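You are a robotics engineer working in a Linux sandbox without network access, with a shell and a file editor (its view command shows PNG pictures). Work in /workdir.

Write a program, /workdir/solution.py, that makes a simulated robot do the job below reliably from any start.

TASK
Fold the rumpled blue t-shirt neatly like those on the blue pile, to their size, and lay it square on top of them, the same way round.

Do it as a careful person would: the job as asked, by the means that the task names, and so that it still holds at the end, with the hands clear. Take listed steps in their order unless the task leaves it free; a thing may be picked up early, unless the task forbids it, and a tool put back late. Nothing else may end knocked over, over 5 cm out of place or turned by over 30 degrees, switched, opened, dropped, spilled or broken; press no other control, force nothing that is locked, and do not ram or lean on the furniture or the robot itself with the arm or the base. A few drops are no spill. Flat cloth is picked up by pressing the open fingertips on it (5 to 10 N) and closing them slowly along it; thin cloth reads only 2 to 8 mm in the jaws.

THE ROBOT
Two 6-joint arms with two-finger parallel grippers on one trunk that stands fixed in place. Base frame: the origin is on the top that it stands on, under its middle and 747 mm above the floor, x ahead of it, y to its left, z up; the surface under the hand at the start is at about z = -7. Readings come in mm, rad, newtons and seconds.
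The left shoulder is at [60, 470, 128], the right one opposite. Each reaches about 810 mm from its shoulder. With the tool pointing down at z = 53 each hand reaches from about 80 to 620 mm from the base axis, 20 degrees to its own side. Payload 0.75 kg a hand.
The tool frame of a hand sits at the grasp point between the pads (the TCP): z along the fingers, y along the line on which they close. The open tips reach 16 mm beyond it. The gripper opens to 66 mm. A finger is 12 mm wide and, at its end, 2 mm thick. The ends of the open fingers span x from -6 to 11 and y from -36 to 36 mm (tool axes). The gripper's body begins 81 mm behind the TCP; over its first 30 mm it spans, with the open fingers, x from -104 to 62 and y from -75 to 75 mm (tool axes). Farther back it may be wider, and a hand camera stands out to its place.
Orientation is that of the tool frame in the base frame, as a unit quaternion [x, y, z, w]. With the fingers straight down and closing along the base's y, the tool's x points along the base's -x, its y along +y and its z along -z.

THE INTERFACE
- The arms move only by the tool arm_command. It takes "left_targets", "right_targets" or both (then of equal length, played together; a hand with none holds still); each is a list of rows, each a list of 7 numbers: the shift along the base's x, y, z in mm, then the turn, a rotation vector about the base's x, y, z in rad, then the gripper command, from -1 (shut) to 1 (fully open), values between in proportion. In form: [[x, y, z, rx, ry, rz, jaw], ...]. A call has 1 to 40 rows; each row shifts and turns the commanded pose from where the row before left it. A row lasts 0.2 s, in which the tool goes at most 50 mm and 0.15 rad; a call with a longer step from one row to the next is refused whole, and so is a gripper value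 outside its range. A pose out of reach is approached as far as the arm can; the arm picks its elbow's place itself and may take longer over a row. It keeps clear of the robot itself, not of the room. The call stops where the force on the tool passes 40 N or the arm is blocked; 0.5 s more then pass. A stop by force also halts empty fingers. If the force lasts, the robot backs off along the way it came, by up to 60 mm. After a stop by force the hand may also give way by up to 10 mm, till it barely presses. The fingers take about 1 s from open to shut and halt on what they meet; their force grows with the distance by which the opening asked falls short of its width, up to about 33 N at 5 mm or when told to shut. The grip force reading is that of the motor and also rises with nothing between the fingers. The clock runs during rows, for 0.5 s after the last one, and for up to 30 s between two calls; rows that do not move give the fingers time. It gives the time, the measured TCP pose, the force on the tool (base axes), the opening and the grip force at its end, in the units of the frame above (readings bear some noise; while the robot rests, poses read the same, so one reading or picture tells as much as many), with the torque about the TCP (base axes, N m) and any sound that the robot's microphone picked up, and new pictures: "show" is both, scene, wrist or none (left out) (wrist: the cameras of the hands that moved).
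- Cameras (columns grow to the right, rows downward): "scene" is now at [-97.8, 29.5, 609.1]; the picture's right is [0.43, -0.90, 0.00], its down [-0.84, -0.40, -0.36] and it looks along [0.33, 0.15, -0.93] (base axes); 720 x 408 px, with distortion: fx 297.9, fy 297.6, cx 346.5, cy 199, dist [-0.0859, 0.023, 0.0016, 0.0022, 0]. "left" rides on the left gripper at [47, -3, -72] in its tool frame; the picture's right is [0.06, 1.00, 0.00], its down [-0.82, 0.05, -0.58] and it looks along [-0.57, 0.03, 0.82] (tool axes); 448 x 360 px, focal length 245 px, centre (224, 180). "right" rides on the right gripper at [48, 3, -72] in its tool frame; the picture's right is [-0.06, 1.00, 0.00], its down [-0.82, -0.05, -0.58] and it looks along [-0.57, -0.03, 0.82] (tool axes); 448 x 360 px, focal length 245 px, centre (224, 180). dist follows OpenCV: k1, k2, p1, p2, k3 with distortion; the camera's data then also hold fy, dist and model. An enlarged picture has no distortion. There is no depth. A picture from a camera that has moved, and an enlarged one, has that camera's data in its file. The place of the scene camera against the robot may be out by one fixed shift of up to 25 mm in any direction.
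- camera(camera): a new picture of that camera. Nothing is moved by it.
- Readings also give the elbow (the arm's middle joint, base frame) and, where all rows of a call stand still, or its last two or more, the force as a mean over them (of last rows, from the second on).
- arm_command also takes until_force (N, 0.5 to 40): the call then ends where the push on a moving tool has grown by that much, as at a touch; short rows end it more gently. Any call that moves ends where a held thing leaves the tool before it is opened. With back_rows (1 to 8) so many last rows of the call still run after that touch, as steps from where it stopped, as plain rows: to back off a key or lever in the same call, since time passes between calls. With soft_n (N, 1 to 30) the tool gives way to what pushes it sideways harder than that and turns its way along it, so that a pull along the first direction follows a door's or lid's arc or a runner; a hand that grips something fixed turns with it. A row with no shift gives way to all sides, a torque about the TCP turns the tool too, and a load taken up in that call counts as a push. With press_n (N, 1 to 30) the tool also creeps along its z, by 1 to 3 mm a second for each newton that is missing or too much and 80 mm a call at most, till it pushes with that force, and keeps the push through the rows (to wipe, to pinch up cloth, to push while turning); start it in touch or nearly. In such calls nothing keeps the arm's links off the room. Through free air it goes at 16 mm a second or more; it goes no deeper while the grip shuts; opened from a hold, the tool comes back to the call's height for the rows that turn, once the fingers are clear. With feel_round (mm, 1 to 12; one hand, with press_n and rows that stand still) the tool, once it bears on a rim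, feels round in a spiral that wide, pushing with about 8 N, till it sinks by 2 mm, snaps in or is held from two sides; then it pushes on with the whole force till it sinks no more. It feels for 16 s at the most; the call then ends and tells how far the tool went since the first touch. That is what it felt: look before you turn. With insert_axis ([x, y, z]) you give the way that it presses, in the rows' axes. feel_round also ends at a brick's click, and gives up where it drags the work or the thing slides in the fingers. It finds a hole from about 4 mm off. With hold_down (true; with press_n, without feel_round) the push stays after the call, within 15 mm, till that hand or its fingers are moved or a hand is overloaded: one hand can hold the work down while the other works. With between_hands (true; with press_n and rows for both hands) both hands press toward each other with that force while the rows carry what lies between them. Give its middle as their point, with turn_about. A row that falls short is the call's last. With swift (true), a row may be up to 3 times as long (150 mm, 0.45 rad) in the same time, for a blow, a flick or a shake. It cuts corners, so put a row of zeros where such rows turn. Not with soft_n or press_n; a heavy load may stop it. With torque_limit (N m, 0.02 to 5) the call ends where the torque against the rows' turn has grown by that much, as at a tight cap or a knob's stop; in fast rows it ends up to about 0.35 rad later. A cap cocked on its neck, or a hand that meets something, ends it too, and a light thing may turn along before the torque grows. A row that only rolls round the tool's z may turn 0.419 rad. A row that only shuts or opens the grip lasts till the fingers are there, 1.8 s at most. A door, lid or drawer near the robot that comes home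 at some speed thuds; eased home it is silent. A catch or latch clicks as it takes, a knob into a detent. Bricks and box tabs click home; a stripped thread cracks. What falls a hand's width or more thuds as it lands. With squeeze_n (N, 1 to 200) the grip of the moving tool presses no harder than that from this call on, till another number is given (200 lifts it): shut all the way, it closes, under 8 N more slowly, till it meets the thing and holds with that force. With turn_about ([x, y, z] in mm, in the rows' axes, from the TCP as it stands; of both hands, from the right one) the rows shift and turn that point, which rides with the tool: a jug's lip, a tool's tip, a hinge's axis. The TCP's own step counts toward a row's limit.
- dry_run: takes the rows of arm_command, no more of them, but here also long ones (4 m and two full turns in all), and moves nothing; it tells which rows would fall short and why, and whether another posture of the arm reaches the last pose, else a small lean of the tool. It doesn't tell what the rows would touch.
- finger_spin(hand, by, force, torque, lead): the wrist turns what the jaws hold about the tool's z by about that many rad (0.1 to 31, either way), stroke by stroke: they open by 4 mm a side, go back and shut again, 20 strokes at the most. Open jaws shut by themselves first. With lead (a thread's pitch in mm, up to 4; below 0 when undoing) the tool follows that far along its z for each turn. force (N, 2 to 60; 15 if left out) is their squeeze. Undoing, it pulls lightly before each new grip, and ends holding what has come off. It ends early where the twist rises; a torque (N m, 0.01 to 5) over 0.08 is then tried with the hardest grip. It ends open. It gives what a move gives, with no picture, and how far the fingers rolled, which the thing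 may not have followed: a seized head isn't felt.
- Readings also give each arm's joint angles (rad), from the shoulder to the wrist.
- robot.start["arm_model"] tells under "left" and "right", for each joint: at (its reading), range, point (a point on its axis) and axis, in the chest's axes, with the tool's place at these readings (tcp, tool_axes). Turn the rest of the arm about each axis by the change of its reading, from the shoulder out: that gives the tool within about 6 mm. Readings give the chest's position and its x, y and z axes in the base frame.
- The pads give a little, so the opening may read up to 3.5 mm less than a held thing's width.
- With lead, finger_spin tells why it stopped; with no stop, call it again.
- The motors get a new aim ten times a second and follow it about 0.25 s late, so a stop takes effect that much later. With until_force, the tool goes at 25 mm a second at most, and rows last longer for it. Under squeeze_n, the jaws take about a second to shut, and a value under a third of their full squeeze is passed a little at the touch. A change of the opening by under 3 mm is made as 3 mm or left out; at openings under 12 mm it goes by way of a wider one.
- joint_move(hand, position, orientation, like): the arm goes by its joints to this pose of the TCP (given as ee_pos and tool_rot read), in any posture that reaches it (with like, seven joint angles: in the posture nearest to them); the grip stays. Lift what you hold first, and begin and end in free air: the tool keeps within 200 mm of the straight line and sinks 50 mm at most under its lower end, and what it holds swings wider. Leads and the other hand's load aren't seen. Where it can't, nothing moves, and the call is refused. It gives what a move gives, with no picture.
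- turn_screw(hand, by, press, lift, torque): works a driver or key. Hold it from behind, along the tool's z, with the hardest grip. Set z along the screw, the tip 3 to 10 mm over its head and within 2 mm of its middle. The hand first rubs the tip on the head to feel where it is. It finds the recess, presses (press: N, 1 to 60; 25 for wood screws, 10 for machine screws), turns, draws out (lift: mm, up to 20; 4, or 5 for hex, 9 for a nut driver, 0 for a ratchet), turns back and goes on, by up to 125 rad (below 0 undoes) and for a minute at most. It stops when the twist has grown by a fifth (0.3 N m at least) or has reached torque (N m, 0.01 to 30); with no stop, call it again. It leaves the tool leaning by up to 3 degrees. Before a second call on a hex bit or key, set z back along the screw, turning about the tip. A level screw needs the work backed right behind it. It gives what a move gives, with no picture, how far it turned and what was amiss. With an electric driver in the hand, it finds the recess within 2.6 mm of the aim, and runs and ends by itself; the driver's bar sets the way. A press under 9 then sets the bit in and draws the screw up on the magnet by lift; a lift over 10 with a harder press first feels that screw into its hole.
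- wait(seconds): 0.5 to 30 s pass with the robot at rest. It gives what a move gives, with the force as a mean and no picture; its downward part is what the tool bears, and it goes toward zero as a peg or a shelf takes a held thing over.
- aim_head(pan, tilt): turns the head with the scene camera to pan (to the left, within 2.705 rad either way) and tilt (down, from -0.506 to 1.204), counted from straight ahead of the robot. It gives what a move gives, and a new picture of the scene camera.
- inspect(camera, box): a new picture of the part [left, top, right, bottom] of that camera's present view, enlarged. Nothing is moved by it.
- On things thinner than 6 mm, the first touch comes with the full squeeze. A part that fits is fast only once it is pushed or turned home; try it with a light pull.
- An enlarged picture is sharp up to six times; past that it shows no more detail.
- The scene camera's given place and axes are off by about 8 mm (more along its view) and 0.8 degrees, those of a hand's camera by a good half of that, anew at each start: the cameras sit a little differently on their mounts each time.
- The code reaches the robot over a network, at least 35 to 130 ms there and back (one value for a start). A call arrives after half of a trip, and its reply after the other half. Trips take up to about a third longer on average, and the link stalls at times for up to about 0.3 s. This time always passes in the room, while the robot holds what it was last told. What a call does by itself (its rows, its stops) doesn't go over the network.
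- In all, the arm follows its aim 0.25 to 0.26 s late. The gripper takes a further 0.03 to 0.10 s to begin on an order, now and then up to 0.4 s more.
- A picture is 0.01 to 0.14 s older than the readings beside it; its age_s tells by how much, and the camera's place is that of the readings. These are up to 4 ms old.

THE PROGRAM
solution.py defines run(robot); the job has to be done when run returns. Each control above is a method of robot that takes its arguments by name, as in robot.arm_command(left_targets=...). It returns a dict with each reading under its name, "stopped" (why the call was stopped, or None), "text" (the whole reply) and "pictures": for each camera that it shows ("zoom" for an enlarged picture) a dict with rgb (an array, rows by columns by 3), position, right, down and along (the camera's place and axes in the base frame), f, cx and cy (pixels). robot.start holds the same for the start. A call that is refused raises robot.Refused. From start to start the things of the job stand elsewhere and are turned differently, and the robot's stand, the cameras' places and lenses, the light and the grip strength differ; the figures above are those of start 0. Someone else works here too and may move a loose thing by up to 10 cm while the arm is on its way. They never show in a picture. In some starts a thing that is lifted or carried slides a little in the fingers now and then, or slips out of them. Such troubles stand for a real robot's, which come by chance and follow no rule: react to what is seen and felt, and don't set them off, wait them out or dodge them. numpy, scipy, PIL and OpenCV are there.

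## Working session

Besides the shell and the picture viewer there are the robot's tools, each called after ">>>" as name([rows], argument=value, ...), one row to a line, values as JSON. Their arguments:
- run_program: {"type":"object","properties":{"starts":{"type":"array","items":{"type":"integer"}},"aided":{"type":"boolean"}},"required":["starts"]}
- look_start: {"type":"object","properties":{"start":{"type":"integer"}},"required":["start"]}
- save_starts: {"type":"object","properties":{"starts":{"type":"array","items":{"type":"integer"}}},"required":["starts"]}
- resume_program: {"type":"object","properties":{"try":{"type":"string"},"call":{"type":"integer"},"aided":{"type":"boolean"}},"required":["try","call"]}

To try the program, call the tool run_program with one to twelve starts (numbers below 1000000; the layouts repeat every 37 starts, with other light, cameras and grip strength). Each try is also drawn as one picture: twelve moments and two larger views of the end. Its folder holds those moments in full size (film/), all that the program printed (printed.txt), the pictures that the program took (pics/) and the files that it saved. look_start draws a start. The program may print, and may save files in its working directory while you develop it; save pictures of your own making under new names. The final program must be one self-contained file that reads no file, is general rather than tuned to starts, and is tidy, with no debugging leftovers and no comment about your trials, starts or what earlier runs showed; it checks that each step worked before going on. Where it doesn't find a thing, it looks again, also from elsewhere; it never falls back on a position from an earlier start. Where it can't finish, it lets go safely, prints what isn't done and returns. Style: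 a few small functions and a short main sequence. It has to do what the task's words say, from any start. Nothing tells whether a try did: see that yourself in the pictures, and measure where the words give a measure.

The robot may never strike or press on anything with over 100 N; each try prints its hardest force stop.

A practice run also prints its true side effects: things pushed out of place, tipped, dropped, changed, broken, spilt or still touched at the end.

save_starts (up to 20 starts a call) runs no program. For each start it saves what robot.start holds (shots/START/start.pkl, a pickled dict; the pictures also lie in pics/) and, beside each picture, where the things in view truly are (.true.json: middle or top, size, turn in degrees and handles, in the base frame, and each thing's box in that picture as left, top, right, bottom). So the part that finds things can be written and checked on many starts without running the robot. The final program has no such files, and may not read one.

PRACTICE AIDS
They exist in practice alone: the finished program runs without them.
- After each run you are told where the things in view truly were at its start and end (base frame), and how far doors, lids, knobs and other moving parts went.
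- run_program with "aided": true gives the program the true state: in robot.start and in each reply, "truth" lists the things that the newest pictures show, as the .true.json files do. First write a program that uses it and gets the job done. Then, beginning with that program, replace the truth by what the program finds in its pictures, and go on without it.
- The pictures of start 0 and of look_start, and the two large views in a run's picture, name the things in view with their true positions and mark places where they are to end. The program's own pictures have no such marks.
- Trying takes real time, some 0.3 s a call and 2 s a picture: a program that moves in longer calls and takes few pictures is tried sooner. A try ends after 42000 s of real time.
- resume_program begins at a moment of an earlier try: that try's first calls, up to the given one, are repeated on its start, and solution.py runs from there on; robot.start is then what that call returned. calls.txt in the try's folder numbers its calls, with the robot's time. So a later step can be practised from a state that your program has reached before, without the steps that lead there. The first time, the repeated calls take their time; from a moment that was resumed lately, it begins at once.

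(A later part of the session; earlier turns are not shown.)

```bash
cd /workdir && ls && ls src dev && wc -l src/*.py
```

```text
dev
pics
runs
shots
solution.py
src
start0
tmp
dev:
cal.py
e10.py
e11.py
e12.py
e13.py
e14.py
e2.py
e3.py
e4.py
e5.py
e6.py
e7.py
e8.py
e9.py
fake.py
fit.py
j1.py
j2.py
j3.py
j4.py
layouts.pkl
lib0.py
lib1.py
mk.py
off.py
pat.py
show.py
sub.py
sum.sh
tops.py
tv.py
util.py
wrap.py
zoom.py

src:
a_vision.py
b_rig.py
c_survey.py
c_z_pattern.py
d_unfold.py
e_fold.py
  167 src/a_vision.py
  202 src/b_rig.py
   55 src/c_survey.py
   51 src/c_z_pattern.py
  129 src/d_unfold.py
  111 src/e_fold.py
  715 total
```

```bash
cd /workdir && cat src/a_vision.py src/b_rig.py
```

```text
"""Fold the rumpled t-shirt like those on the pile and lay it on top of them.

Lengths are in mm and angles in degrees. All planning is done in a work frame: the base frame,
mirrored where needed so that the pile is on the left.
"""
import cv2
import numpy as np
from scipy import ndimage
from scipy.optimize import least_squares
from scipy.spatial import cKDTree
from scipy.spatial.transform import Rotation

# The robot.
L, R = HANDS = ("left", "right")
OUT = {L: 1, R: -1}
SHOULDER = {L: np.array([60.0, 470, 128]), R: np.array([60.0, -470, 128])}
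PLATE = (170, 364)  # front and inner edge of the black plates under the arms
TIP = np.array([2.5, 0, 16])  # fingertips in the tool frame
DOWN = Rotation.from_quat([0, 1, 0, 0])

# Top views are maps of the table with this cell size and extent.
CELL, ORIGIN, CELLS = 2.0, np.array([-200.0, -600.0]), (440, 600)
GRID = ORIGIN + CELL * np.stack(np.indices(CELLS), -1)


class Setback(Exception):
    """A step did not work."""


# ---------------------------------------------------------------- geometry

def unit(deg):
    return np.array([np.cos(np.radians(deg)), np.sin(np.radians(deg))])


def angle(v):
    return float(np.degrees(np.arctan2(v[1], v[0])))


def wrap(deg, period=360):
    return (deg + period / 2) % period - period / 2


def length(v):
    return np.linalg.norm(v, axis=-1)


def project(cam, points):
    """Pixels at which a camera sees the points."""
    d = np.asarray(points, float) - cam["position"]
    depth = np.maximum(d @ cam["along"], 1e-3)
    x, y = d @ cam["right"] / depth, d @ cam["down"] / depth
    k1, k2, p1, p2, k3 = cam["dist"]
    r2 = np.minimum(x * x + y * y, 4)
    k = 1 + k1 * r2 + k2 * r2 ** 2 + k3 * r2 ** 3
    x, y = x * k + 2 * p1 * x * y + p2 * (r2 + 2 * x * x), y * k + p1 * (r2 + 2 * y * y) + 2 * p2 * x * y
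    return np.stack([cam["cx"] + cam["f"] * x, cam["cy"] + cam["fy"] * y], -1)


def on_plane(cam, pixels, z):
    """Points at height z that a camera sees at the pixels."""
    matrix = np.array([[cam["f"], 0, cam["cx"]], [0, cam["fy"], cam["cy"]], [0, 0, 1]])
    x, y = cv2.undistortPoints(pixels.reshape(-1, 1, 2), matrix, cam["dist"]).reshape(-1, 2).T
    rays = cam["along"] + np.outer(x, cam["right"]) + np.outer(y, cam["down"])
    return (cam["position"] + rays * (z - cam["position"][2]) / rays[:, 2:])[:, :2]


def sample(cam, points):
    """Colours that a camera sees at a 2-d array of points; NaN outside its picture."""
    uv = project(cam, points).astype(np.float32)
    return cv2.remap(cam["rgb"].astype(np.float32), uv[..., 0], uv[..., 1], cv2.INTER_LINEAR,
                     borderValue=(np.nan,) * 3)


def at_height(points, z):
    points = np.asarray(points, float)
    return np.concatenate([points, np.full(points.shape[:-1] + (1,), z)], -1)


def remounted(cam, error):
    """The camera with a shift of its place and a turn about its own axes applied."""
    axes = Rotation.from_rotvec(error[3:]).as_matrix() @ [cam["right"], cam["down"], cam["along"]]
    return dict(cam, position=cam["position"] + error[:3], right=axes[0], down=axes[1], along=axes[2])


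def mounting_error(cam):
    """Shift and turn of the scene camera that put the edges of the arms' plates in their places."""
    front = [([PLATE[0], s * y], [1, 0]) for s in (1, -1) for y in range(PLATE[1] + 8, PLATE[1] + 205, 6)]
    inner = [([x, s * PLATE[1]], [0, -s]) for s in (1, -1) for x in range(-126, PLATE[0] - 7, 6)]
    points, normals = np.array(front + inner, float).transpose(1, 0, 2)
    error, scale = np.zeros(6), np.array([15, 15, 15, 0.01, 0.01, 0.01])
    for reach in (45, 12, 8):
        guess = remounted(cam, error)
        probes = at_height(points[:, None] + normals[:, None] * np.arange(-reach, reach, 0.5)[:, None], 0)
        warmth = sample(guess, probes) @ [1, 0, -0.5]
        rise = ndimage.gaussian_filter1d(np.nan_to_num(warmth), 2, axis=1, order=1)
        good = np.isfinite(warmth).all(1)
        good &= rise.max(1) > 0.3 * np.percentile(rise.max(1)[good], 70)
        pixels = project(guess, probes[np.arange(len(points)), rise.argmax(1)])[good]

        def misfit(e):
            off = (on_plane(remounted(cam, e), pixels, 0) - points[good]) * normals[good]
            return np.r_[off.sum(1), 1.5 * e / scale]
        error = least_squares(misfit, error, loss="soft_l1" if reach > 20 else "cauchy",
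                              f_scale=1.5, x_scale=scale).x
    return error


# ---------------------------------------------------------------- pictures

def blueness(rgb):
    red, green, blue = np.moveaxis(cv2.GaussianBlur(np.nan_to_num(rgb), (0, 0), 0.7) + 6, -1, 0)
    return np.log((green + blue) / (2 * red))


def blobs(mask, least):
    """Connected parts of a mask of at least so many mm2, holes filled, the largest first."""
    labels, count = ndimage.label(ndimage.binary_opening(ndimage.binary_fill_holes(mask)))
    sizes = np.bincount(labels.ravel())[1:] * CELL ** 2
    return [labels == i + 1 for i in np.argsort(-sizes) if sizes[i] >= least]


def outline(mask):
    """Points along the edge of a blob in a top view."""
    contour = max(cv2.findContours(mask.astype(np.uint8), cv2.RETR_EXTERNAL, cv2.CHAIN_APPROX_NONE)[0], key=len)
    return ORIGIN + CELL * contour[:, 0, ::-1]


def emblem(rgb, cloth):
    """Mask of the yellow print on the cloth."""
    red, green, blue = np.moveaxis(np.nan_to_num(rgb), -1, 0)
    return ndimage.binary_opening(cloth & (red > 1.5 * blue + 10) & (green > 1.3 * blue + 10))


def printed(rgb, cloth):
    """Mask of the whole print on the cloth, with the white lettering."""
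    inner, blue, red = ndimage.binary_erosion(cloth, iterations=3), blueness(rgb), rgb[..., 0]
    return inner & (blue < 0.5 * np.median(blue[inner])) & (red > 1.5 * np.median(red[inner]))


def far_edge(rgb):
    """The table's far edge as (x at y = 0, dx/dy): the nearest line that is no longer table-coloured."""
    logs = np.log(cv2.GaussianBlur(rgb, (0, 0), 1.5) + 8)
    cloth = ndimage.binary_dilation(ndimage.binary_fill_holes(blueness(rgb) > 0.3), iterations=8)
    known = np.isfinite(logs[..., 0]) & ~cloth
    known &= (np.abs(GRID[..., 1]) < 420) & (GRID[..., 0] > 190)
    change = logs - np.median(logs[known & (GRID[..., 0] < 250)], axis=0)
    other = (change[..., 0] < -0.55) | (np.abs(change[..., 0] - change[..., 2]) > 0.3) | (change[..., 1] < -0.55)
    x, y = GRID[known].T
    found = []
    for slope in np.arange(-0.2, 0.2, 0.01):
        rows = ((x - slope * y) / 4).astype(int)
        share = np.bincount(rows, other[known]) / (np.bincount(rows) + 20)
        first = np.argmax(share > 0.2) if share.max() > 0.2 else len(share) - 3
        found.append((first + share[first + 1] - share[first - 2], 4.0 * first, slope))
    return max(found)[1:]


def corners(mask, radius=45):
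    """Tips of a blob as (point, outward direction), the sharpest first."""
    edge, inside = outline(mask), GRID[mask]
    near = cKDTree(inside).query_ball_point(edge, radius)
    found = []
    for i in np.argsort([len(n) for n in near]):
        if len(near[i]) * CELL ** 2 < 0.42 * np.pi * radius ** 2 and all(length(edge[i] - p) > radius for p, _ in found):
            found.append((edge[i], angle(edge[i] - inside[near[i]].mean(0))))
    return found


# ---------------------------------------------------------------- the robot

# Balls (x, y, z from the fingertips in tool axes; radius) that enclose the body of a gripper.
BODY = np.array([[-87, 0, -126, 35], [0, 45, -116, 32], [0, -45, -116, 32], [45, 0, -96, 22],
                 [0, 0, -166, 40], [0, 0, -216, 40]], float)
POLE = np.array([-0.27, 0, 0.96])  # the head's pole leans back from the origin


class Rig:
    """The robot and what it knows of the room, in the work frame."""

    def __init__(self, robot):
        self.robot, self.now = robot, dict(robot.start)
        self.mirror = np.ones(3)
        self.opening, self.pitch = {L: 40, R: 40}, {L: 0, R: 0}
        self.error = np.zeros(6)
        self.blue = 0.33
        self.table, self.edge, self.pile = -4.0, (1000.0, 0.0), None
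        self.scene = None

    def name(self, hand):
        return hand if self.mirror[1] > 0 else HANDS[hand == L]

    def read(self, hand, what):
        return np.array(self.now[f"{self.name(hand)}_{what}"], float)

    def rot(self, hand):
        return Rotation.from_quat(self.read(hand, "tool_rot") * np.r_[self.mirror * self.mirror[1], 1])

    def tip(self, hand):
        return self.read(hand, "ee_pos") * self.mirror + self.rot(hand).apply(TIP)

    def heading(self, hand):
        return wrap(angle(self.rot(hand).apply([0, 1, 0])) - 90)

    def holds(self, hand):
        return 0.3 < self.read(hand, "finger_gap") < 25

    def room(self, point):
        """Distance of a point from the table's far edge."""
        point = np.asarray(point)
        return self.edge[0] + self.edge[1] * point[..., 1] - point[..., 0]

    # -- looking

    def camera(self, picture):
        cam = {k: np.asarray(picture[k], float) for k in ("position", "right", "down", "along", "f", "cx", "cy")}
        dist = picture.get("dist")
        cam.update(rgb=picture["rgb"], fy=picture.get("fy", cam["f"]),
                   dist=np.zeros(5) if dist is None else np.array(dist, float))
        cam = remounted(cam, self.error)
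        return dict(cam, **{k: cam[k] * self.mirror for k in ("position", "right", "down", "along")})

    def aim(self, tilt):
        self.now.update(self.robot.aim_head(pan=0.0, tilt=tilt))
        self.scene = self.now["pictures"]["scene"]
        return self.camera(self.scene)

    def look(self, points, tilt=1.15):
        """An enlarged picture of the scene camera that takes in the points."""
        if abs(self.now["head pan, tilt"][1] - tilt) > 0.03:
            self.aim(tilt)
        pixels = project(self.camera(self.scene), points).reshape(-1, 2)
        size = self.scene["rgb"].shape[1::-1]
        box = [*np.maximum(pixels.min(0), 0), *np.minimum(pixels.max(0), size)]
        return self.camera(self.robot.inspect(camera="scene", box=[int(v) for v in box])["pictures"]["zoom"])

    # -- planning

    def options(self, hand, tip, heading, roll=0, strict=False):
        """Orientations of a hand, their costs and the places of the gripper's balls, the best first.

        The hand closes across its heading, pitches along it and rolls about it (fingers to its left).
        """
        pitches, rolls = (a.ravel() for a in np.meshgrid(np.arange(-48, 91, 3), roll if strict else np.arange(-70, 71, 5)))
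        turns = Rotation.from_euler("ZXY", np.c_[np.full(len(rolls), heading), rolls, -pitches], degrees=True) * DOWN
        balls = np.asarray(tip, float) + np.einsum("nij,kj->nki", turns.as_matrix(), BODY[:, :3])
        wrist = balls[:, -1] - SHOULDER[hand]
        reach, out = length(wrist), length(wrist[:, :2])
        slope = np.arctan2(out, wrist[:, 2]) + np.arccos(np.clip(reach / 600 - 6 / reach, -1, 1))
        forearm = np.c_[wrist[:, :2] * (np.sin(slope) / out)[:, None], np.cos(slope)]
        bend = np.arccos(np.clip((forearm * turns.apply([0, 0, 1])).sum(1), -1, 1))
        gaps = [balls[..., 2] - 5, length(balls - (balls @ POLE)[..., None] * POLE) - 50,
                length(np.maximum(balls - SHOULDER[hand], [-np.inf, -np.inf, 0])) - 100]
        if self.edge[0] > 540:
            gaps.append(self.room(balls) - 10)
        if self.pile is not None:
            gaps.append(np.hypot(self.pile.distance(balls[..., :2]), np.maximum(balls[..., 2] - self.pile.top, 0)) - 8)
        faults = [0 * reach, reach - (585 if strict else 577), 200 * (bend - 2.1), 100 - wrist[:, :2] @ unit(angle(tip - SHOULDER[hand]))]
        fault = np.max(faults + [(BODY[:, 3] - gap).max(1) for gap in gaps], axis=0)
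        costs = ((pitches - self.pitch[hand]) ** 2 + 3 * (rolls - roll) ** 2) / 40 + 30 * fault
        best = np.argsort(costs)[:150]
        return turns[best], costs[best], balls[best]

    def poses(self, stage):
        """The poses for a stage, which gives a place and a heading for each hand, with the hands apart."""
        turns, costs, balls = zip(*[self.options(h, *goal) for h, goal in stage.items()])
        best = [0] * len(stage)
        if len(stage) == 2 and length(balls[0][0, 0] - balls[1][0, 0]) < 400:
            gaps = length(balls[0][:, None, :, None] - balls[1][None, :, None]) - BODY[:, 3] - BODY[:, 3:]
            total = costs[0][:, None] + costs[1] + 30 * np.maximum(20 - gaps.min((2, 3)), 0)
            best = np.unravel_index(total.argmin(), total.shape)
        return {h: (np.asarray(stage[h][0], float), t[int(i)]) for h, t, i in zip(stage, turns, best)}

    def stance(self, hand, point, headings):
        """The heading nearest to one of the given ones in which a hand can pinch at a point."""
        bearing = angle(point - SHOULDER[hand][:2])
        found = []
        for off in range(-90, 90, 10):
            for heading in np.add(headings, off):
                twist = abs(wrap(heading - bearing))
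                cost = self.options(hand, [*point, self.table], heading, 0, True)[1][0]
                found.append((0.4 * cost + abs(off) + 0.1 * twist + 5 * max(twist - 140, 0), wrap(heading)))
        cost, heading = min(found)
        if cost > 250:
            raise Setback("a place to be pinched is out of reach")
        return heading

    # -- moving

    def play(self, rows, **options):
        jaws = {h: float(np.clip(self.opening[h] / 33 - 1, -1, 1)) for h in rows}
        flip = np.r_[self.mirror, self.mirror * self.mirror[1]]
        targets = {f"{self.name(h)}_targets": [[*map(float, flip * r), jaws[h]] for r in rows[h]] for h in rows}
        self.now.update(self.robot.arm_command(**targets, **options))

    def follow(self, poses, step=45):
        """Take the fingertips along straight lines through the poses, leaving out one that is beyond reach."""
        state = {h: (self.tip(h), self.rot(h)) for h in poses[0]}
        held = [h for h in state if self.opening[h] == 0 and self.holds(h)]
        rows = {h: [] for h in state}
        for pose in poses:
            legs = {h: (p - state[h][0], (r * state[h][1].inv()).as_rotvec()) for h, (p, r) in pose.items()}
            count = int(max(max(length(v) / step, length(w) / 0.14) for v, w in legs.values())) + 1
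            for h, (shift, turn) in legs.items():
                for _ in range(count):
                    p, r = state[h]
                    state[h] = p + shift / count, Rotation.from_rotvec(turn / count) * r
                    rows[h].append([*(shift / count + r.apply(TIP) - state[h][1].apply(TIP)), *(turn / count)])
        for i in range(0, len(rows[h]), 40):
            self.play({h: r[i:i + 40] for h, r in rows.items()})
            if not all(self.holds(h) for h in held):
                raise Setback("the shirt slipped out of the fingers")
            if self.now["stopped"]:
                break
        off = [max(length(self.tip(h) - pose[h][0]) for h in pose) for pose in poses]
        if off[-1] > 50:
            if self.now["stopped"] or len(poses) == 1:
                raise Setback("an arm did not get to its place")
            self.follow(poses[min(np.argmin(off) + 1, len(poses) - 1):], step)

    def move(self, *stages, **options):
        self.follow([self.poses(stage) for stage in stages], **options)

    def shift(self, shifts, **options):
        self.follow([{h: (self.tip(h) + v, self.rot(h)) for h, v in shifts.items()}], **options)

    def grip(self, hands, opening, rows=1, **options):
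        self.opening.update(dict.fromkeys(hands, opening))
        self.play({h: np.zeros((rows, 6)) for h in hands}, **options)

    def press(self, places, opening, force, level, lean=0, toward=0):
        """Set the fingertips down at a point and a heading for each hand; gives the height they reach."""
        def above(z):
            return {h: ([*point, level + z], heading, lean * unit(toward - heading)[1], True)
                    for h, (point, heading) in places.items()}
        self.opening.update(dict.fromkeys(places, opening))
        self.move(above(110), above(45))
        self.move(above(8), step=20)
        for _ in range(4):
            before = np.array([self.tip(h)[2] for h in places])
            self.grip(places, opening, 5, press_n=force)
            heights = np.array([self.tip(h)[2] for h in places])
            if max(before - heights) < force:
                return heights.min()
        raise Setback("the fingers found no surface")

    def pinch(self, places, **leaning):
        """Pinch up the cloth, trying again more widely with a hand that comes up empty."""
        empty = places
        for opening in (40, 54, 66):
            self.table = (self.table + self.press(empty, opening, 8, self.table, **leaning) - 1) / 2
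            self.grip(empty, 0)
            empty = {h: place for h, place in places.items() if not self.holds(h)}
            if not empty:
                return self.shift(dict.fromkeys(places, [0, 0, 35]))
        raise Setback("the fingers did not catch the cloth")

    def release(self, hands, brush=None):
        """Let go and back off along the fingers, after brushing the pinched cloth over in a direction."""
        self.grip(hands, 26)
        if brush is not None:
            self.move({h: (self.tip(h) + [*(25 * unit(brush)), 5], self.heading(h)) for h in hands}, step=15)
        self.move({h: (self.tip(h) + [0, 0, 50] - self.rot(h).apply([0, 0, 45]), self.heading(h)) for h in hands}, step=30)
        self.pitch = {L: 0, R: 0}

    def park(self, hands=HANDS):
        """Move up and out of the camera's way."""
        self.move({h: (np.maximum(self.tip(h), [-np.inf, -np.inf, 150]), self.heading(h)) for h in hands},
                  {h: ([300, 480 * OUT[h], 240], -45 * OUT[h]) for h in hands})
```

```bash
cd /workdir && cat src/c_survey.py src/c_z_pattern.py src/d_unfold.py src/e_fold.py
```

```text
# ---------------------------------------------------------------- finding things

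class Pile:
    """The pile of folded shirts: middle, size, height and the direction of the collars."""

    def __init__(self, rig, top):
        cam = rig.look(at_height([[-120, 0], [-120, 460], [rig.edge[0], 0], [rig.edge[0], 460]], top / 2))
        self.top = top
        views = [sample(cam, at_height(GRID, z)) for z in (rig.table + 5, top)]
        self.shadow, upper = [max(blobs(blueness(v) > rig.blue, 15000) or [GRID[..., 0] > np.inf],
                                  key=lambda m: emblem(v, m).sum()) for v in views]
        spot = emblem(views[1], upper)
        if spot.sum() * CELL ** 2 < 500:
            raise Setback("the pile is not in sight")
        middle, size, turn = cv2.minAreaRect(outline(self.shadow & upper).astype(np.float32))
        turn += 90 * (size[0] < size[1])
        self.middle, self.width, self.length = np.array(middle), min(size) + 12, max(size) + 16
        self.collar = wrap(turn + 180 * ((GRID[spot].mean(0) - middle) @ unit(turn) > 0))
        self.side = cv2.boxPoints((middle, (self.length, self.width), turn))[:, 1].min()

    def distance(self, points):
        local = (points - self.middle) @ np.array([unit(self.collar), unit(self.collar + 90)]).T
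        return length(np.maximum(np.abs(local) - [self.length / 2, self.width / 2], 0))


def shirt_view(rig, thick=4):
    """Top view of the work area and the mask of the loose shirt in it."""
    far = min(rig.edge[0] + 20, 520)
    cam = rig.look(at_height([[-90, -440], [-90, 260], [far, -440], [far, 260]], 0))
    view = sample(cam, at_height(GRID, rig.table + 4))
    cloth = np.minimum(blueness(view), blueness(sample(cam, at_height(GRID, rig.table + thick)))) > rig.blue
    cloth &= ~ndimage.binary_dilation(rig.pile.shadow, iterations=3)
    found = blobs(cloth, 4000)
    if not found:
        raise Setback("the shirt is not in sight")
    return view, found[0]


def survey(rig):
    """Calibrate the camera, choose the work frame, and find the table and the pile."""
    rig.park()
    rig.error = mounting_error(rig.aim(1.15))
    view = sample(rig.camera(rig.scene), at_height(GRID, rig.table))
    rig.blue = 0.55 * np.median(blueness(view)[blueness(view) > rig.blue])
    spots = [emblem(view, m) for m in blobs(blueness(view) > rig.blue, 15000)]
    if not np.any(spots):
        raise Setback("the pile is not in sight")
    rig.mirror[1] = np.sign(GRID[max(spots, key=np.sum)][:, 1].mean())
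    rig.edge = far_edge(sample(rig.camera(rig.scene), at_height(GRID, rig.table)))
    pile = Pile(rig, rig.table + 60)
    top = rig.press({L: (pile.middle, angle(pile.middle - SHOULDER[L][:2]))}, 20, 3, pile.top + 6)
    rig.park([L])
    rig.pile = Pile(rig, top)


# A flat shirt: u across from its middle, v up from its hem. Its sides are folded in along u = +-FOLD.
HEM, CUFF, SLEEVE, FOLD, NECK = np.array([[152, 0], [205, 246], [253, 327], [95, 411], [54, 432]], float)
HALF = np.array([HEM, [162, 259], CUFF, SLEEVE, [150, 384], FOLD, NECK, [25, 424]])
WAIST, SEAM = np.array([[105, 20], [105, 382]], float)  # where the fold line is pinched
PATTERN = np.r_[HALF, HALF[::-1] * [-1, 1]]
RIM = np.concatenate([np.linspace(a, b, int(length(b - a) / 5), endpoint=False)
                      for a, b in zip(PATTERN, np.roll(PATTERN, -1, 0))])


def turned(points, deg):
    return np.asarray(points) @ np.array([unit(deg), unit(deg + 90)])


class Shirt:
    """The flat pattern, matched to the part of the shirt that lies on the table in front of the hands."""

    def __init__(self, view, mask, flat):
        self.flat, self.face_up = flat, printed(view, mask).sum() * CELL ** 2 > 100
        self.area = (mask & flat).sum() * CELL ** 2
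        self.depth = CELL * (ndimage.distance_transform_edt(mask) - ndimage.distance_transform_edt(~mask))
        votes = cv2.resize(np.float32(flat * (2.0 * mask - 1)), None, fx=0.25, fy=0.25, interpolation=cv2.INTER_AREA)
        cell, middle, found = 4 * CELL, np.array([0, 220]), []
        for turn in range(-180, 180, 3):
            shape = turned(PATTERN - middle, turn)[:, ::-1] / cell + 40
            stencil = cv2.fillPoly(np.zeros((81, 81), np.float32), [np.int32(shape * 8)], 1, shift=3)
            score = cv2.filter2D(votes, -1, stencil, borderType=cv2.BORDER_CONSTANT)
            best = ORIGIN + cell * (np.array(np.unravel_index(score.argmax(), score.shape)) + 0.4)
            found.append((score.max() / votes.clip(0).sum(), *(best - turned(middle, turn)), turn))
        self.match, *pose = max(found)
        self.pose, self.misfit = self.refine(np.array(pose), np.ones(len(RIM)))

    def refine(self, start, weights):
        """The pose that best lays the weighted rim on the outline, and how far off it still is."""
        def read(field, pose):
            cells = (pose[:2] + turned(RIM, pose[2]) - ORIGIN) / CELL
            return ndimage.map_coordinates(field, cells.T, order=1, output=float)
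        weights = weights * read(self.flat, start)
        pose = least_squares(lambda p: np.r_[weights * read(self.depth, p), 0.1 * (p - start)], start,
                             loss="soft_l1", f_scale=3).x
        return pose, np.abs(read(self.depth, pose)) @ weights / max(weights.sum(), 1e-6)

    def find(self, point):
        """Where a point of the pattern lies, how the cloth is turned there, and the misfit around it."""
        pose, misfit = self.refine(self.pose, np.exp(-(length(RIM - point) / 130) ** 2))
        return pose[:2] + turned(point, pose[2]), pose[2], misfit

    def spot(self, place):
        """The point of the pattern that lies at a place."""
        return turned(place - self.pose[:2], -self.pose[2])


# ---------------------------------------------------------------- opening the shirt out

# Pairs of points for the left and the right hand. Laying the shirt out by one pair bares an earlier one.
HOLDS = [(WAIST, SEAM), (HEM, SEAM), (HEM, SLEEVE * [-1, 1]), (SLEEVE, SLEEVE * [-1, 1])]


def nip(rig, hand, tip, outward, bite=24):
    """The place for a pinch that takes so much of an edge or corner, with one finger outside it."""
    point = tip - (bite - 20) * unit(outward)
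    return point, rig.stance(hand, point, [outward + 90, outward - 90])


def take_tip(rig, hand, toward=None):
    """Pinch the shirt's sharpest tip, or the one that lies farthest in a direction."""
    _, mask = shirt_view(rig)
    tips = corners(mask, 45 if toward is None else 25)
    if toward is not None:
        tips.sort(key=lambda c: -c[0] @ unit(toward))
    for tip, outward in tips:
        try:
            place = nip(rig, hand, tip, outward)
        except Setback:
            continue
        if rig.room(tip) > 20:
            return rig.pinch({hand: place})
    raise Setback("no tip of the shirt is within reach")


def trail(rig, hand):
    """Let the shirt hang from one hand and lay it out toward that hand's side, lowest point first."""
    out, here = OUT[hand], rig.tip(hand)
    x = np.clip(rig.edge[0] - 160, 170, 240)
    y, low = (min(rig.pile.side - 60, 60), 25) if hand == R else (-170, rig.pile.top + 90)
    rig.move({hand: ([(here[0] + x) / 2, here[1], max(here[2], 250)], rig.heading(hand))},
             {hand: ([x, y + 80 * out, 450], -70 * out)}, {hand: ([x, y, 520], -70 * out)})
    rig.grip([hand], 0, 4)
    rig.move(*[{hand: ([x, y + out * gone, z], -75 * out)} for gone, z in ((0, 470), (140, 350), (270, 230))],
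             {hand: ([240, y + out * 480, low], -90 * out)}, step=32)


def lay_out(rig, span, crease=False):
    """Hang the shirt from both hands and lay it out away from the robot, along the table's far edge.

    With crease, the hands hold a side of the shirt, which comes to lie folded in.
    """
    away = -angle([1, rig.edge[1]])
    y = turned(rig.pile.middle, -away)[1] - rig.pile.width / 2
    y = min(y - 45, 70) if crease else y + 20
    last = min(rig.edge[0] - 25, 380 if crease else 430)
    firsts, depths = ([70, -40], [235, 305]) if crease else ([70, 50], [255, 255])

    def stage(xs, z, lean=0):
        left, right = turned(np.c_[xs, [y, y - span]], away)
        out = right - SHOULDER[R][:2]
        push = out * max(115 / length(out) - 1, 0)
        high = max(rig.table + z, rig.pile.top + 50 - 4 * rig.pile.distance(left + push))
        return {L: ([*(left + push), high], away - 90, -lean), R: ([*(right + push), rig.table + z], away + 90, lean)}

    def laying(z):
        xs = [np.interp(z, [8, depth - 15, depth + 15], [last, first + 75, first]) for first, depth in zip(firsts, depths)]
        return stage(xs, z, 30 * max(1 - z / depths[1], 0))
    rig.move({h: (np.maximum(rig.tip(h), [130, -np.inf, 170]), rig.heading(h)) for h in HANDS},
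             stage([210, 210], depths[1] + 60), laying(depths[1] + 50), step=38)
    rig.move(laying(depths[1] + 20), step=8)
    rig.move(*map(laying, np.linspace(depths[1] - 15, 8, 8)), step=32)


def laid_shirt(rig):
    """The shirt as it lies in front of the hands that have laid it out."""
    view, mask = shirt_view(rig)
    ahead = (GRID - rig.tip(R)[:2]) @ unit(-angle([1, rig.edge[1]]))
    return Shirt(view, mask, (ahead < -50) & ~rig.pile.shadow & np.isfinite(view[..., 0]))


def grip_at(rig, shirt, hand, point):
    """The place for a pinch at a point of the pattern, which has to lie flat and bare."""
    place, turn, misfit = shirt.find(point)
    if misfit > 9 or place[0] > rig.tip(hand)[0] - 90:
        raise Setback("the shirt does not lie open")
    if abs(point[0]) < HEM[0]:
        return place, rig.stance(hand, place, [turn + 90 * OUT[hand]])
    tip, outward = min(corners(shirt.depth > 0, 25), key=lambda c: length(c[0] - place))
    return nip(rig, hand, tip, outward)


def next_hold(rig, shirt):
    """The best pair of points to hold next, and the pinches that it takes; None if there is none."""
    spots = {h: shirt.spot(rig.tip(h)[:2]) for h in HANDS}
    if shirt.match < 0.85 or abs(spots[L][0]) < 50 or shirt.area < 25000:
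        return None
    for pair in [np.multiply(pair, [side, 1]) for pair in HOLDS for side in (1, -1)]:
        fresh = [(h, p) for h, p in zip(HANDS, pair)
                 if abs(p[0]) < HEM[0] or length(spots[h] - p * [1, 0.8]) > 100]
        try:
            if fresh:
                return pair, {h: grip_at(rig, shirt, h, p) for h, p in fresh}
        except Setback:
            continue
    return None


def open_out(rig, hand):
    """From any state, try to lay the shirt out face down with its far side folded in."""
    holding = [h for h in HANDS if rig.opening[h] == 0 and rig.holds(h)]
    if len(holding) != 1:
        rig.release(HANDS)
        rig.park()
        take_tip(rig, hand, 180 if holding else None)
    else:
        hand = holding[0]
        rig.park([HANDS[hand == L]])
    trail(rig, hand)
    take_tip(rig, HANDS[hand == L], -90 * OUT[hand])
    lay_out(rig, length(rig.tip(L) - rig.tip(R)) + 15)
    for _ in range(5):
        shirt = laid_shirt(rig)
        hold = next_hold(rig, shirt)
        if hold is None:
            break
        (left, right), places = hold
        rig.release(places)
        rig.pinch(places)
        lay_out(rig, length(left - right) + 5 - 20 * sum(abs(p[0]) >= HEM[0] for p in (left, right)), right[1] == SEAM[1])
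        if left[1] == WAIST[1] and shirt.face_up:
            rig.release(HANDS)
            return rig.park()
    raise Setback("the shirt does not lie open")


# ---------------------------------------------------------------- folding and stacking

class Folded:
    """The partly folded shirt, in a frame that is turned to its far side: its outline and its bounds."""

    def __init__(self, rig, thick, turns=np.arange(-30, 30, 0.5)):
        _, mask = shirt_view(rig, thick)
        points, edge = GRID[mask], outline(mask)
        ahead = edge @ unit(turns)
        self.turn = turns[np.exp(-((ahead - np.percentile(ahead, 92, axis=0)) / 5) ** 2).sum(0).argmax()]
        self.points, self.edge = turned(points, -self.turn), turned(edge, -self.turn)
        (self.near, self.right), (self.far, self.left) = np.percentile(self.points, [1, 99], axis=0) + [[-2], [2]]
        self.right = self.edge[:, 1].min()

    def place(self, x, y):
        return turned([x, y], self.turn)

    def sides(self, y):
        """Where the near and the far side lie around a y."""
        return np.percentile(self.points[np.abs(self.points[:, 1] - y) < 35, 0], [1, 99]) + [-2, 2]

    def end_grips(self, far_hand, bite, inset):
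        """Places for pinching the two corners of the left end."""
        near, far = self.sides(self.left - 50)
        grips = {}
        for hand in HANDS:
            x = far - inset if hand == far_hand else near + inset
            y = self.edge[np.abs(self.edge[:, 0] - x) < 6, 1].max()
            grips[hand] = self.place(x, y + 20 - bite), self.turn
        return grips


def carried(grips, shifts, heights, lean=0, toward=0):
    """The stage with the hands shifted from their grips, and their fingers leaning toward a direction."""
    shifts, heights = np.broadcast_to(shifts, (2, 2)), np.broadcast_to(heights, 2)
    return {h: ([*(grips[h][0] + v), z], grips[h][1], lean * unit(toward - grips[h][1])[1])
            for h, v, z in zip(HANDS, shifts, heights)}


def fold_side(rig):
    """Pull the near side flat by the hem's corner and the sleeve, and fold it in to the width of the pile."""
    shirt = Folded(rig, 8)
    tips = np.array([shirt.edge[np.argmax(shirt.edge @ [-1, 1])] - [0, 16],
                     shirt.edge[np.argmax(shirt.edge @ [-1, -0.4])]])
    grips = {h: nip(rig, h, shirt.place(*tip), shirt.turn + 180) for h, tip in zip(HANDS, tips)}
    rig.pinch(grips)
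    pulls, ways = np.array([0, -15]), np.zeros(2)

    def stage(part):
        return carried(grips, np.outer(pulls + part * ways, unit(shirt.turn)),
                       rig.table + 14 + (15 + 0.3 * ways) * np.sin(np.pi * part), 30 * part, shirt.turn + 180)
    rig.move(stage(0), step=15)
    ways += 2 * (Folded(rig, 8, [shirt.turn]).far - rig.pile.width - tips[:, 0] - pulls) - 25
    ways[0] = max(ways[0], 40)
    rig.move(*map(stage, np.linspace(0.2, 1, 5)), step=25)
    now = Folded(rig, 8)
    ways += [np.clip(2 * (np.ptp(now.sides(y)) - rig.pile.width), 0, 60) for y in (now.left - 50, now.right + 100)]
    rig.move(stage(1), step=15)
    rig.release(HANDS)
    rig.park()


def fold_half(rig):
    """Draw the strip within reach of both hands and fold its hem up, to the length of the pile."""
    strip = Folded(rig, 10)
    grips = strip.end_grips(L, 26, 16)
    rig.pinch(grips)
    draw = max(min(rig.pile.side - 60, 50) - strip.place(strip.near, strip.right + rig.pile.length)[1], 0)

    def stage(x, y, z):
        return carried(grips, strip.place(x, y), rig.table + z)
    rig.move(stage(0, -40, 110), stage(0, draw - 85, 150), step=25)
    now = Folded(rig, 10, [strip.turn])
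    drift = np.clip(now.sides(now.right + 60)[0] - strip.sides(strip.right + 60)[0], -25, 25)
    draw += np.clip(now.right - strip.right - draw, -25, 25)
    upper = strip.left - strip.right - rig.pile.length - 12
    rig.move(stage(drift / 2, draw - upper, 150), stage(drift, draw - 1.6 * upper, 100),
             stage(drift, draw - 2 * upper + 15, 40), step=25)
    rig.move(stage(drift, draw - 2 * upper, 24), step=10)
    rig.release(HANDS, strip.turn - 90)
    rig.park()


def stack(rig):
    """Lift the folded shirt by its fold and lay it on the pile, collar first."""
    pile = rig.pile = Pile(rig, rig.pile.top)
    shirt = Folded(rig, 16)
    swing = wrap(pile.collar - shirt.turn - 90)
    grips = shirt.end_grips(L if swing > 0 else R, 26, 24)
    rig.pitch[R] = 40 * np.sign(swing)
    rig.pinch(grips, lean=10, toward=shirt.turn - 90)
    middle = (grips[L][0] + grips[R][0]) / 2
    end = pile.middle - (pile.length / 2 - 10) * unit(pile.collar)

    def stage(place, z, part=1):
        held = {h: (place + turned(p - middle, part * swing), heading + part * swing) for h, (p, heading) in grips.items()}
        return carried(held, 0, pile.top + z)

    def over(back, z):
        return stage(end + back * unit(pile.collar), z)
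    clear = middle - 60 * unit(shirt.turn + 90)
    rig.move(stage(clear, 90, 0), stage(clear, 250, 0), stage([230, 100], 255, 0.6), over(235, 255), step=30)
    rig.move(over(235, 240), step=5)
    rig.move(over(235, 195), step=12)
    rig.move(over(170, 175), over(110, 130), over(50, 75), step=20)
    rig.move(over(10, 30), step=15)
    rig.move(over(0, 16), step=8)
    rig.release(HANDS)
    rig.park()
```

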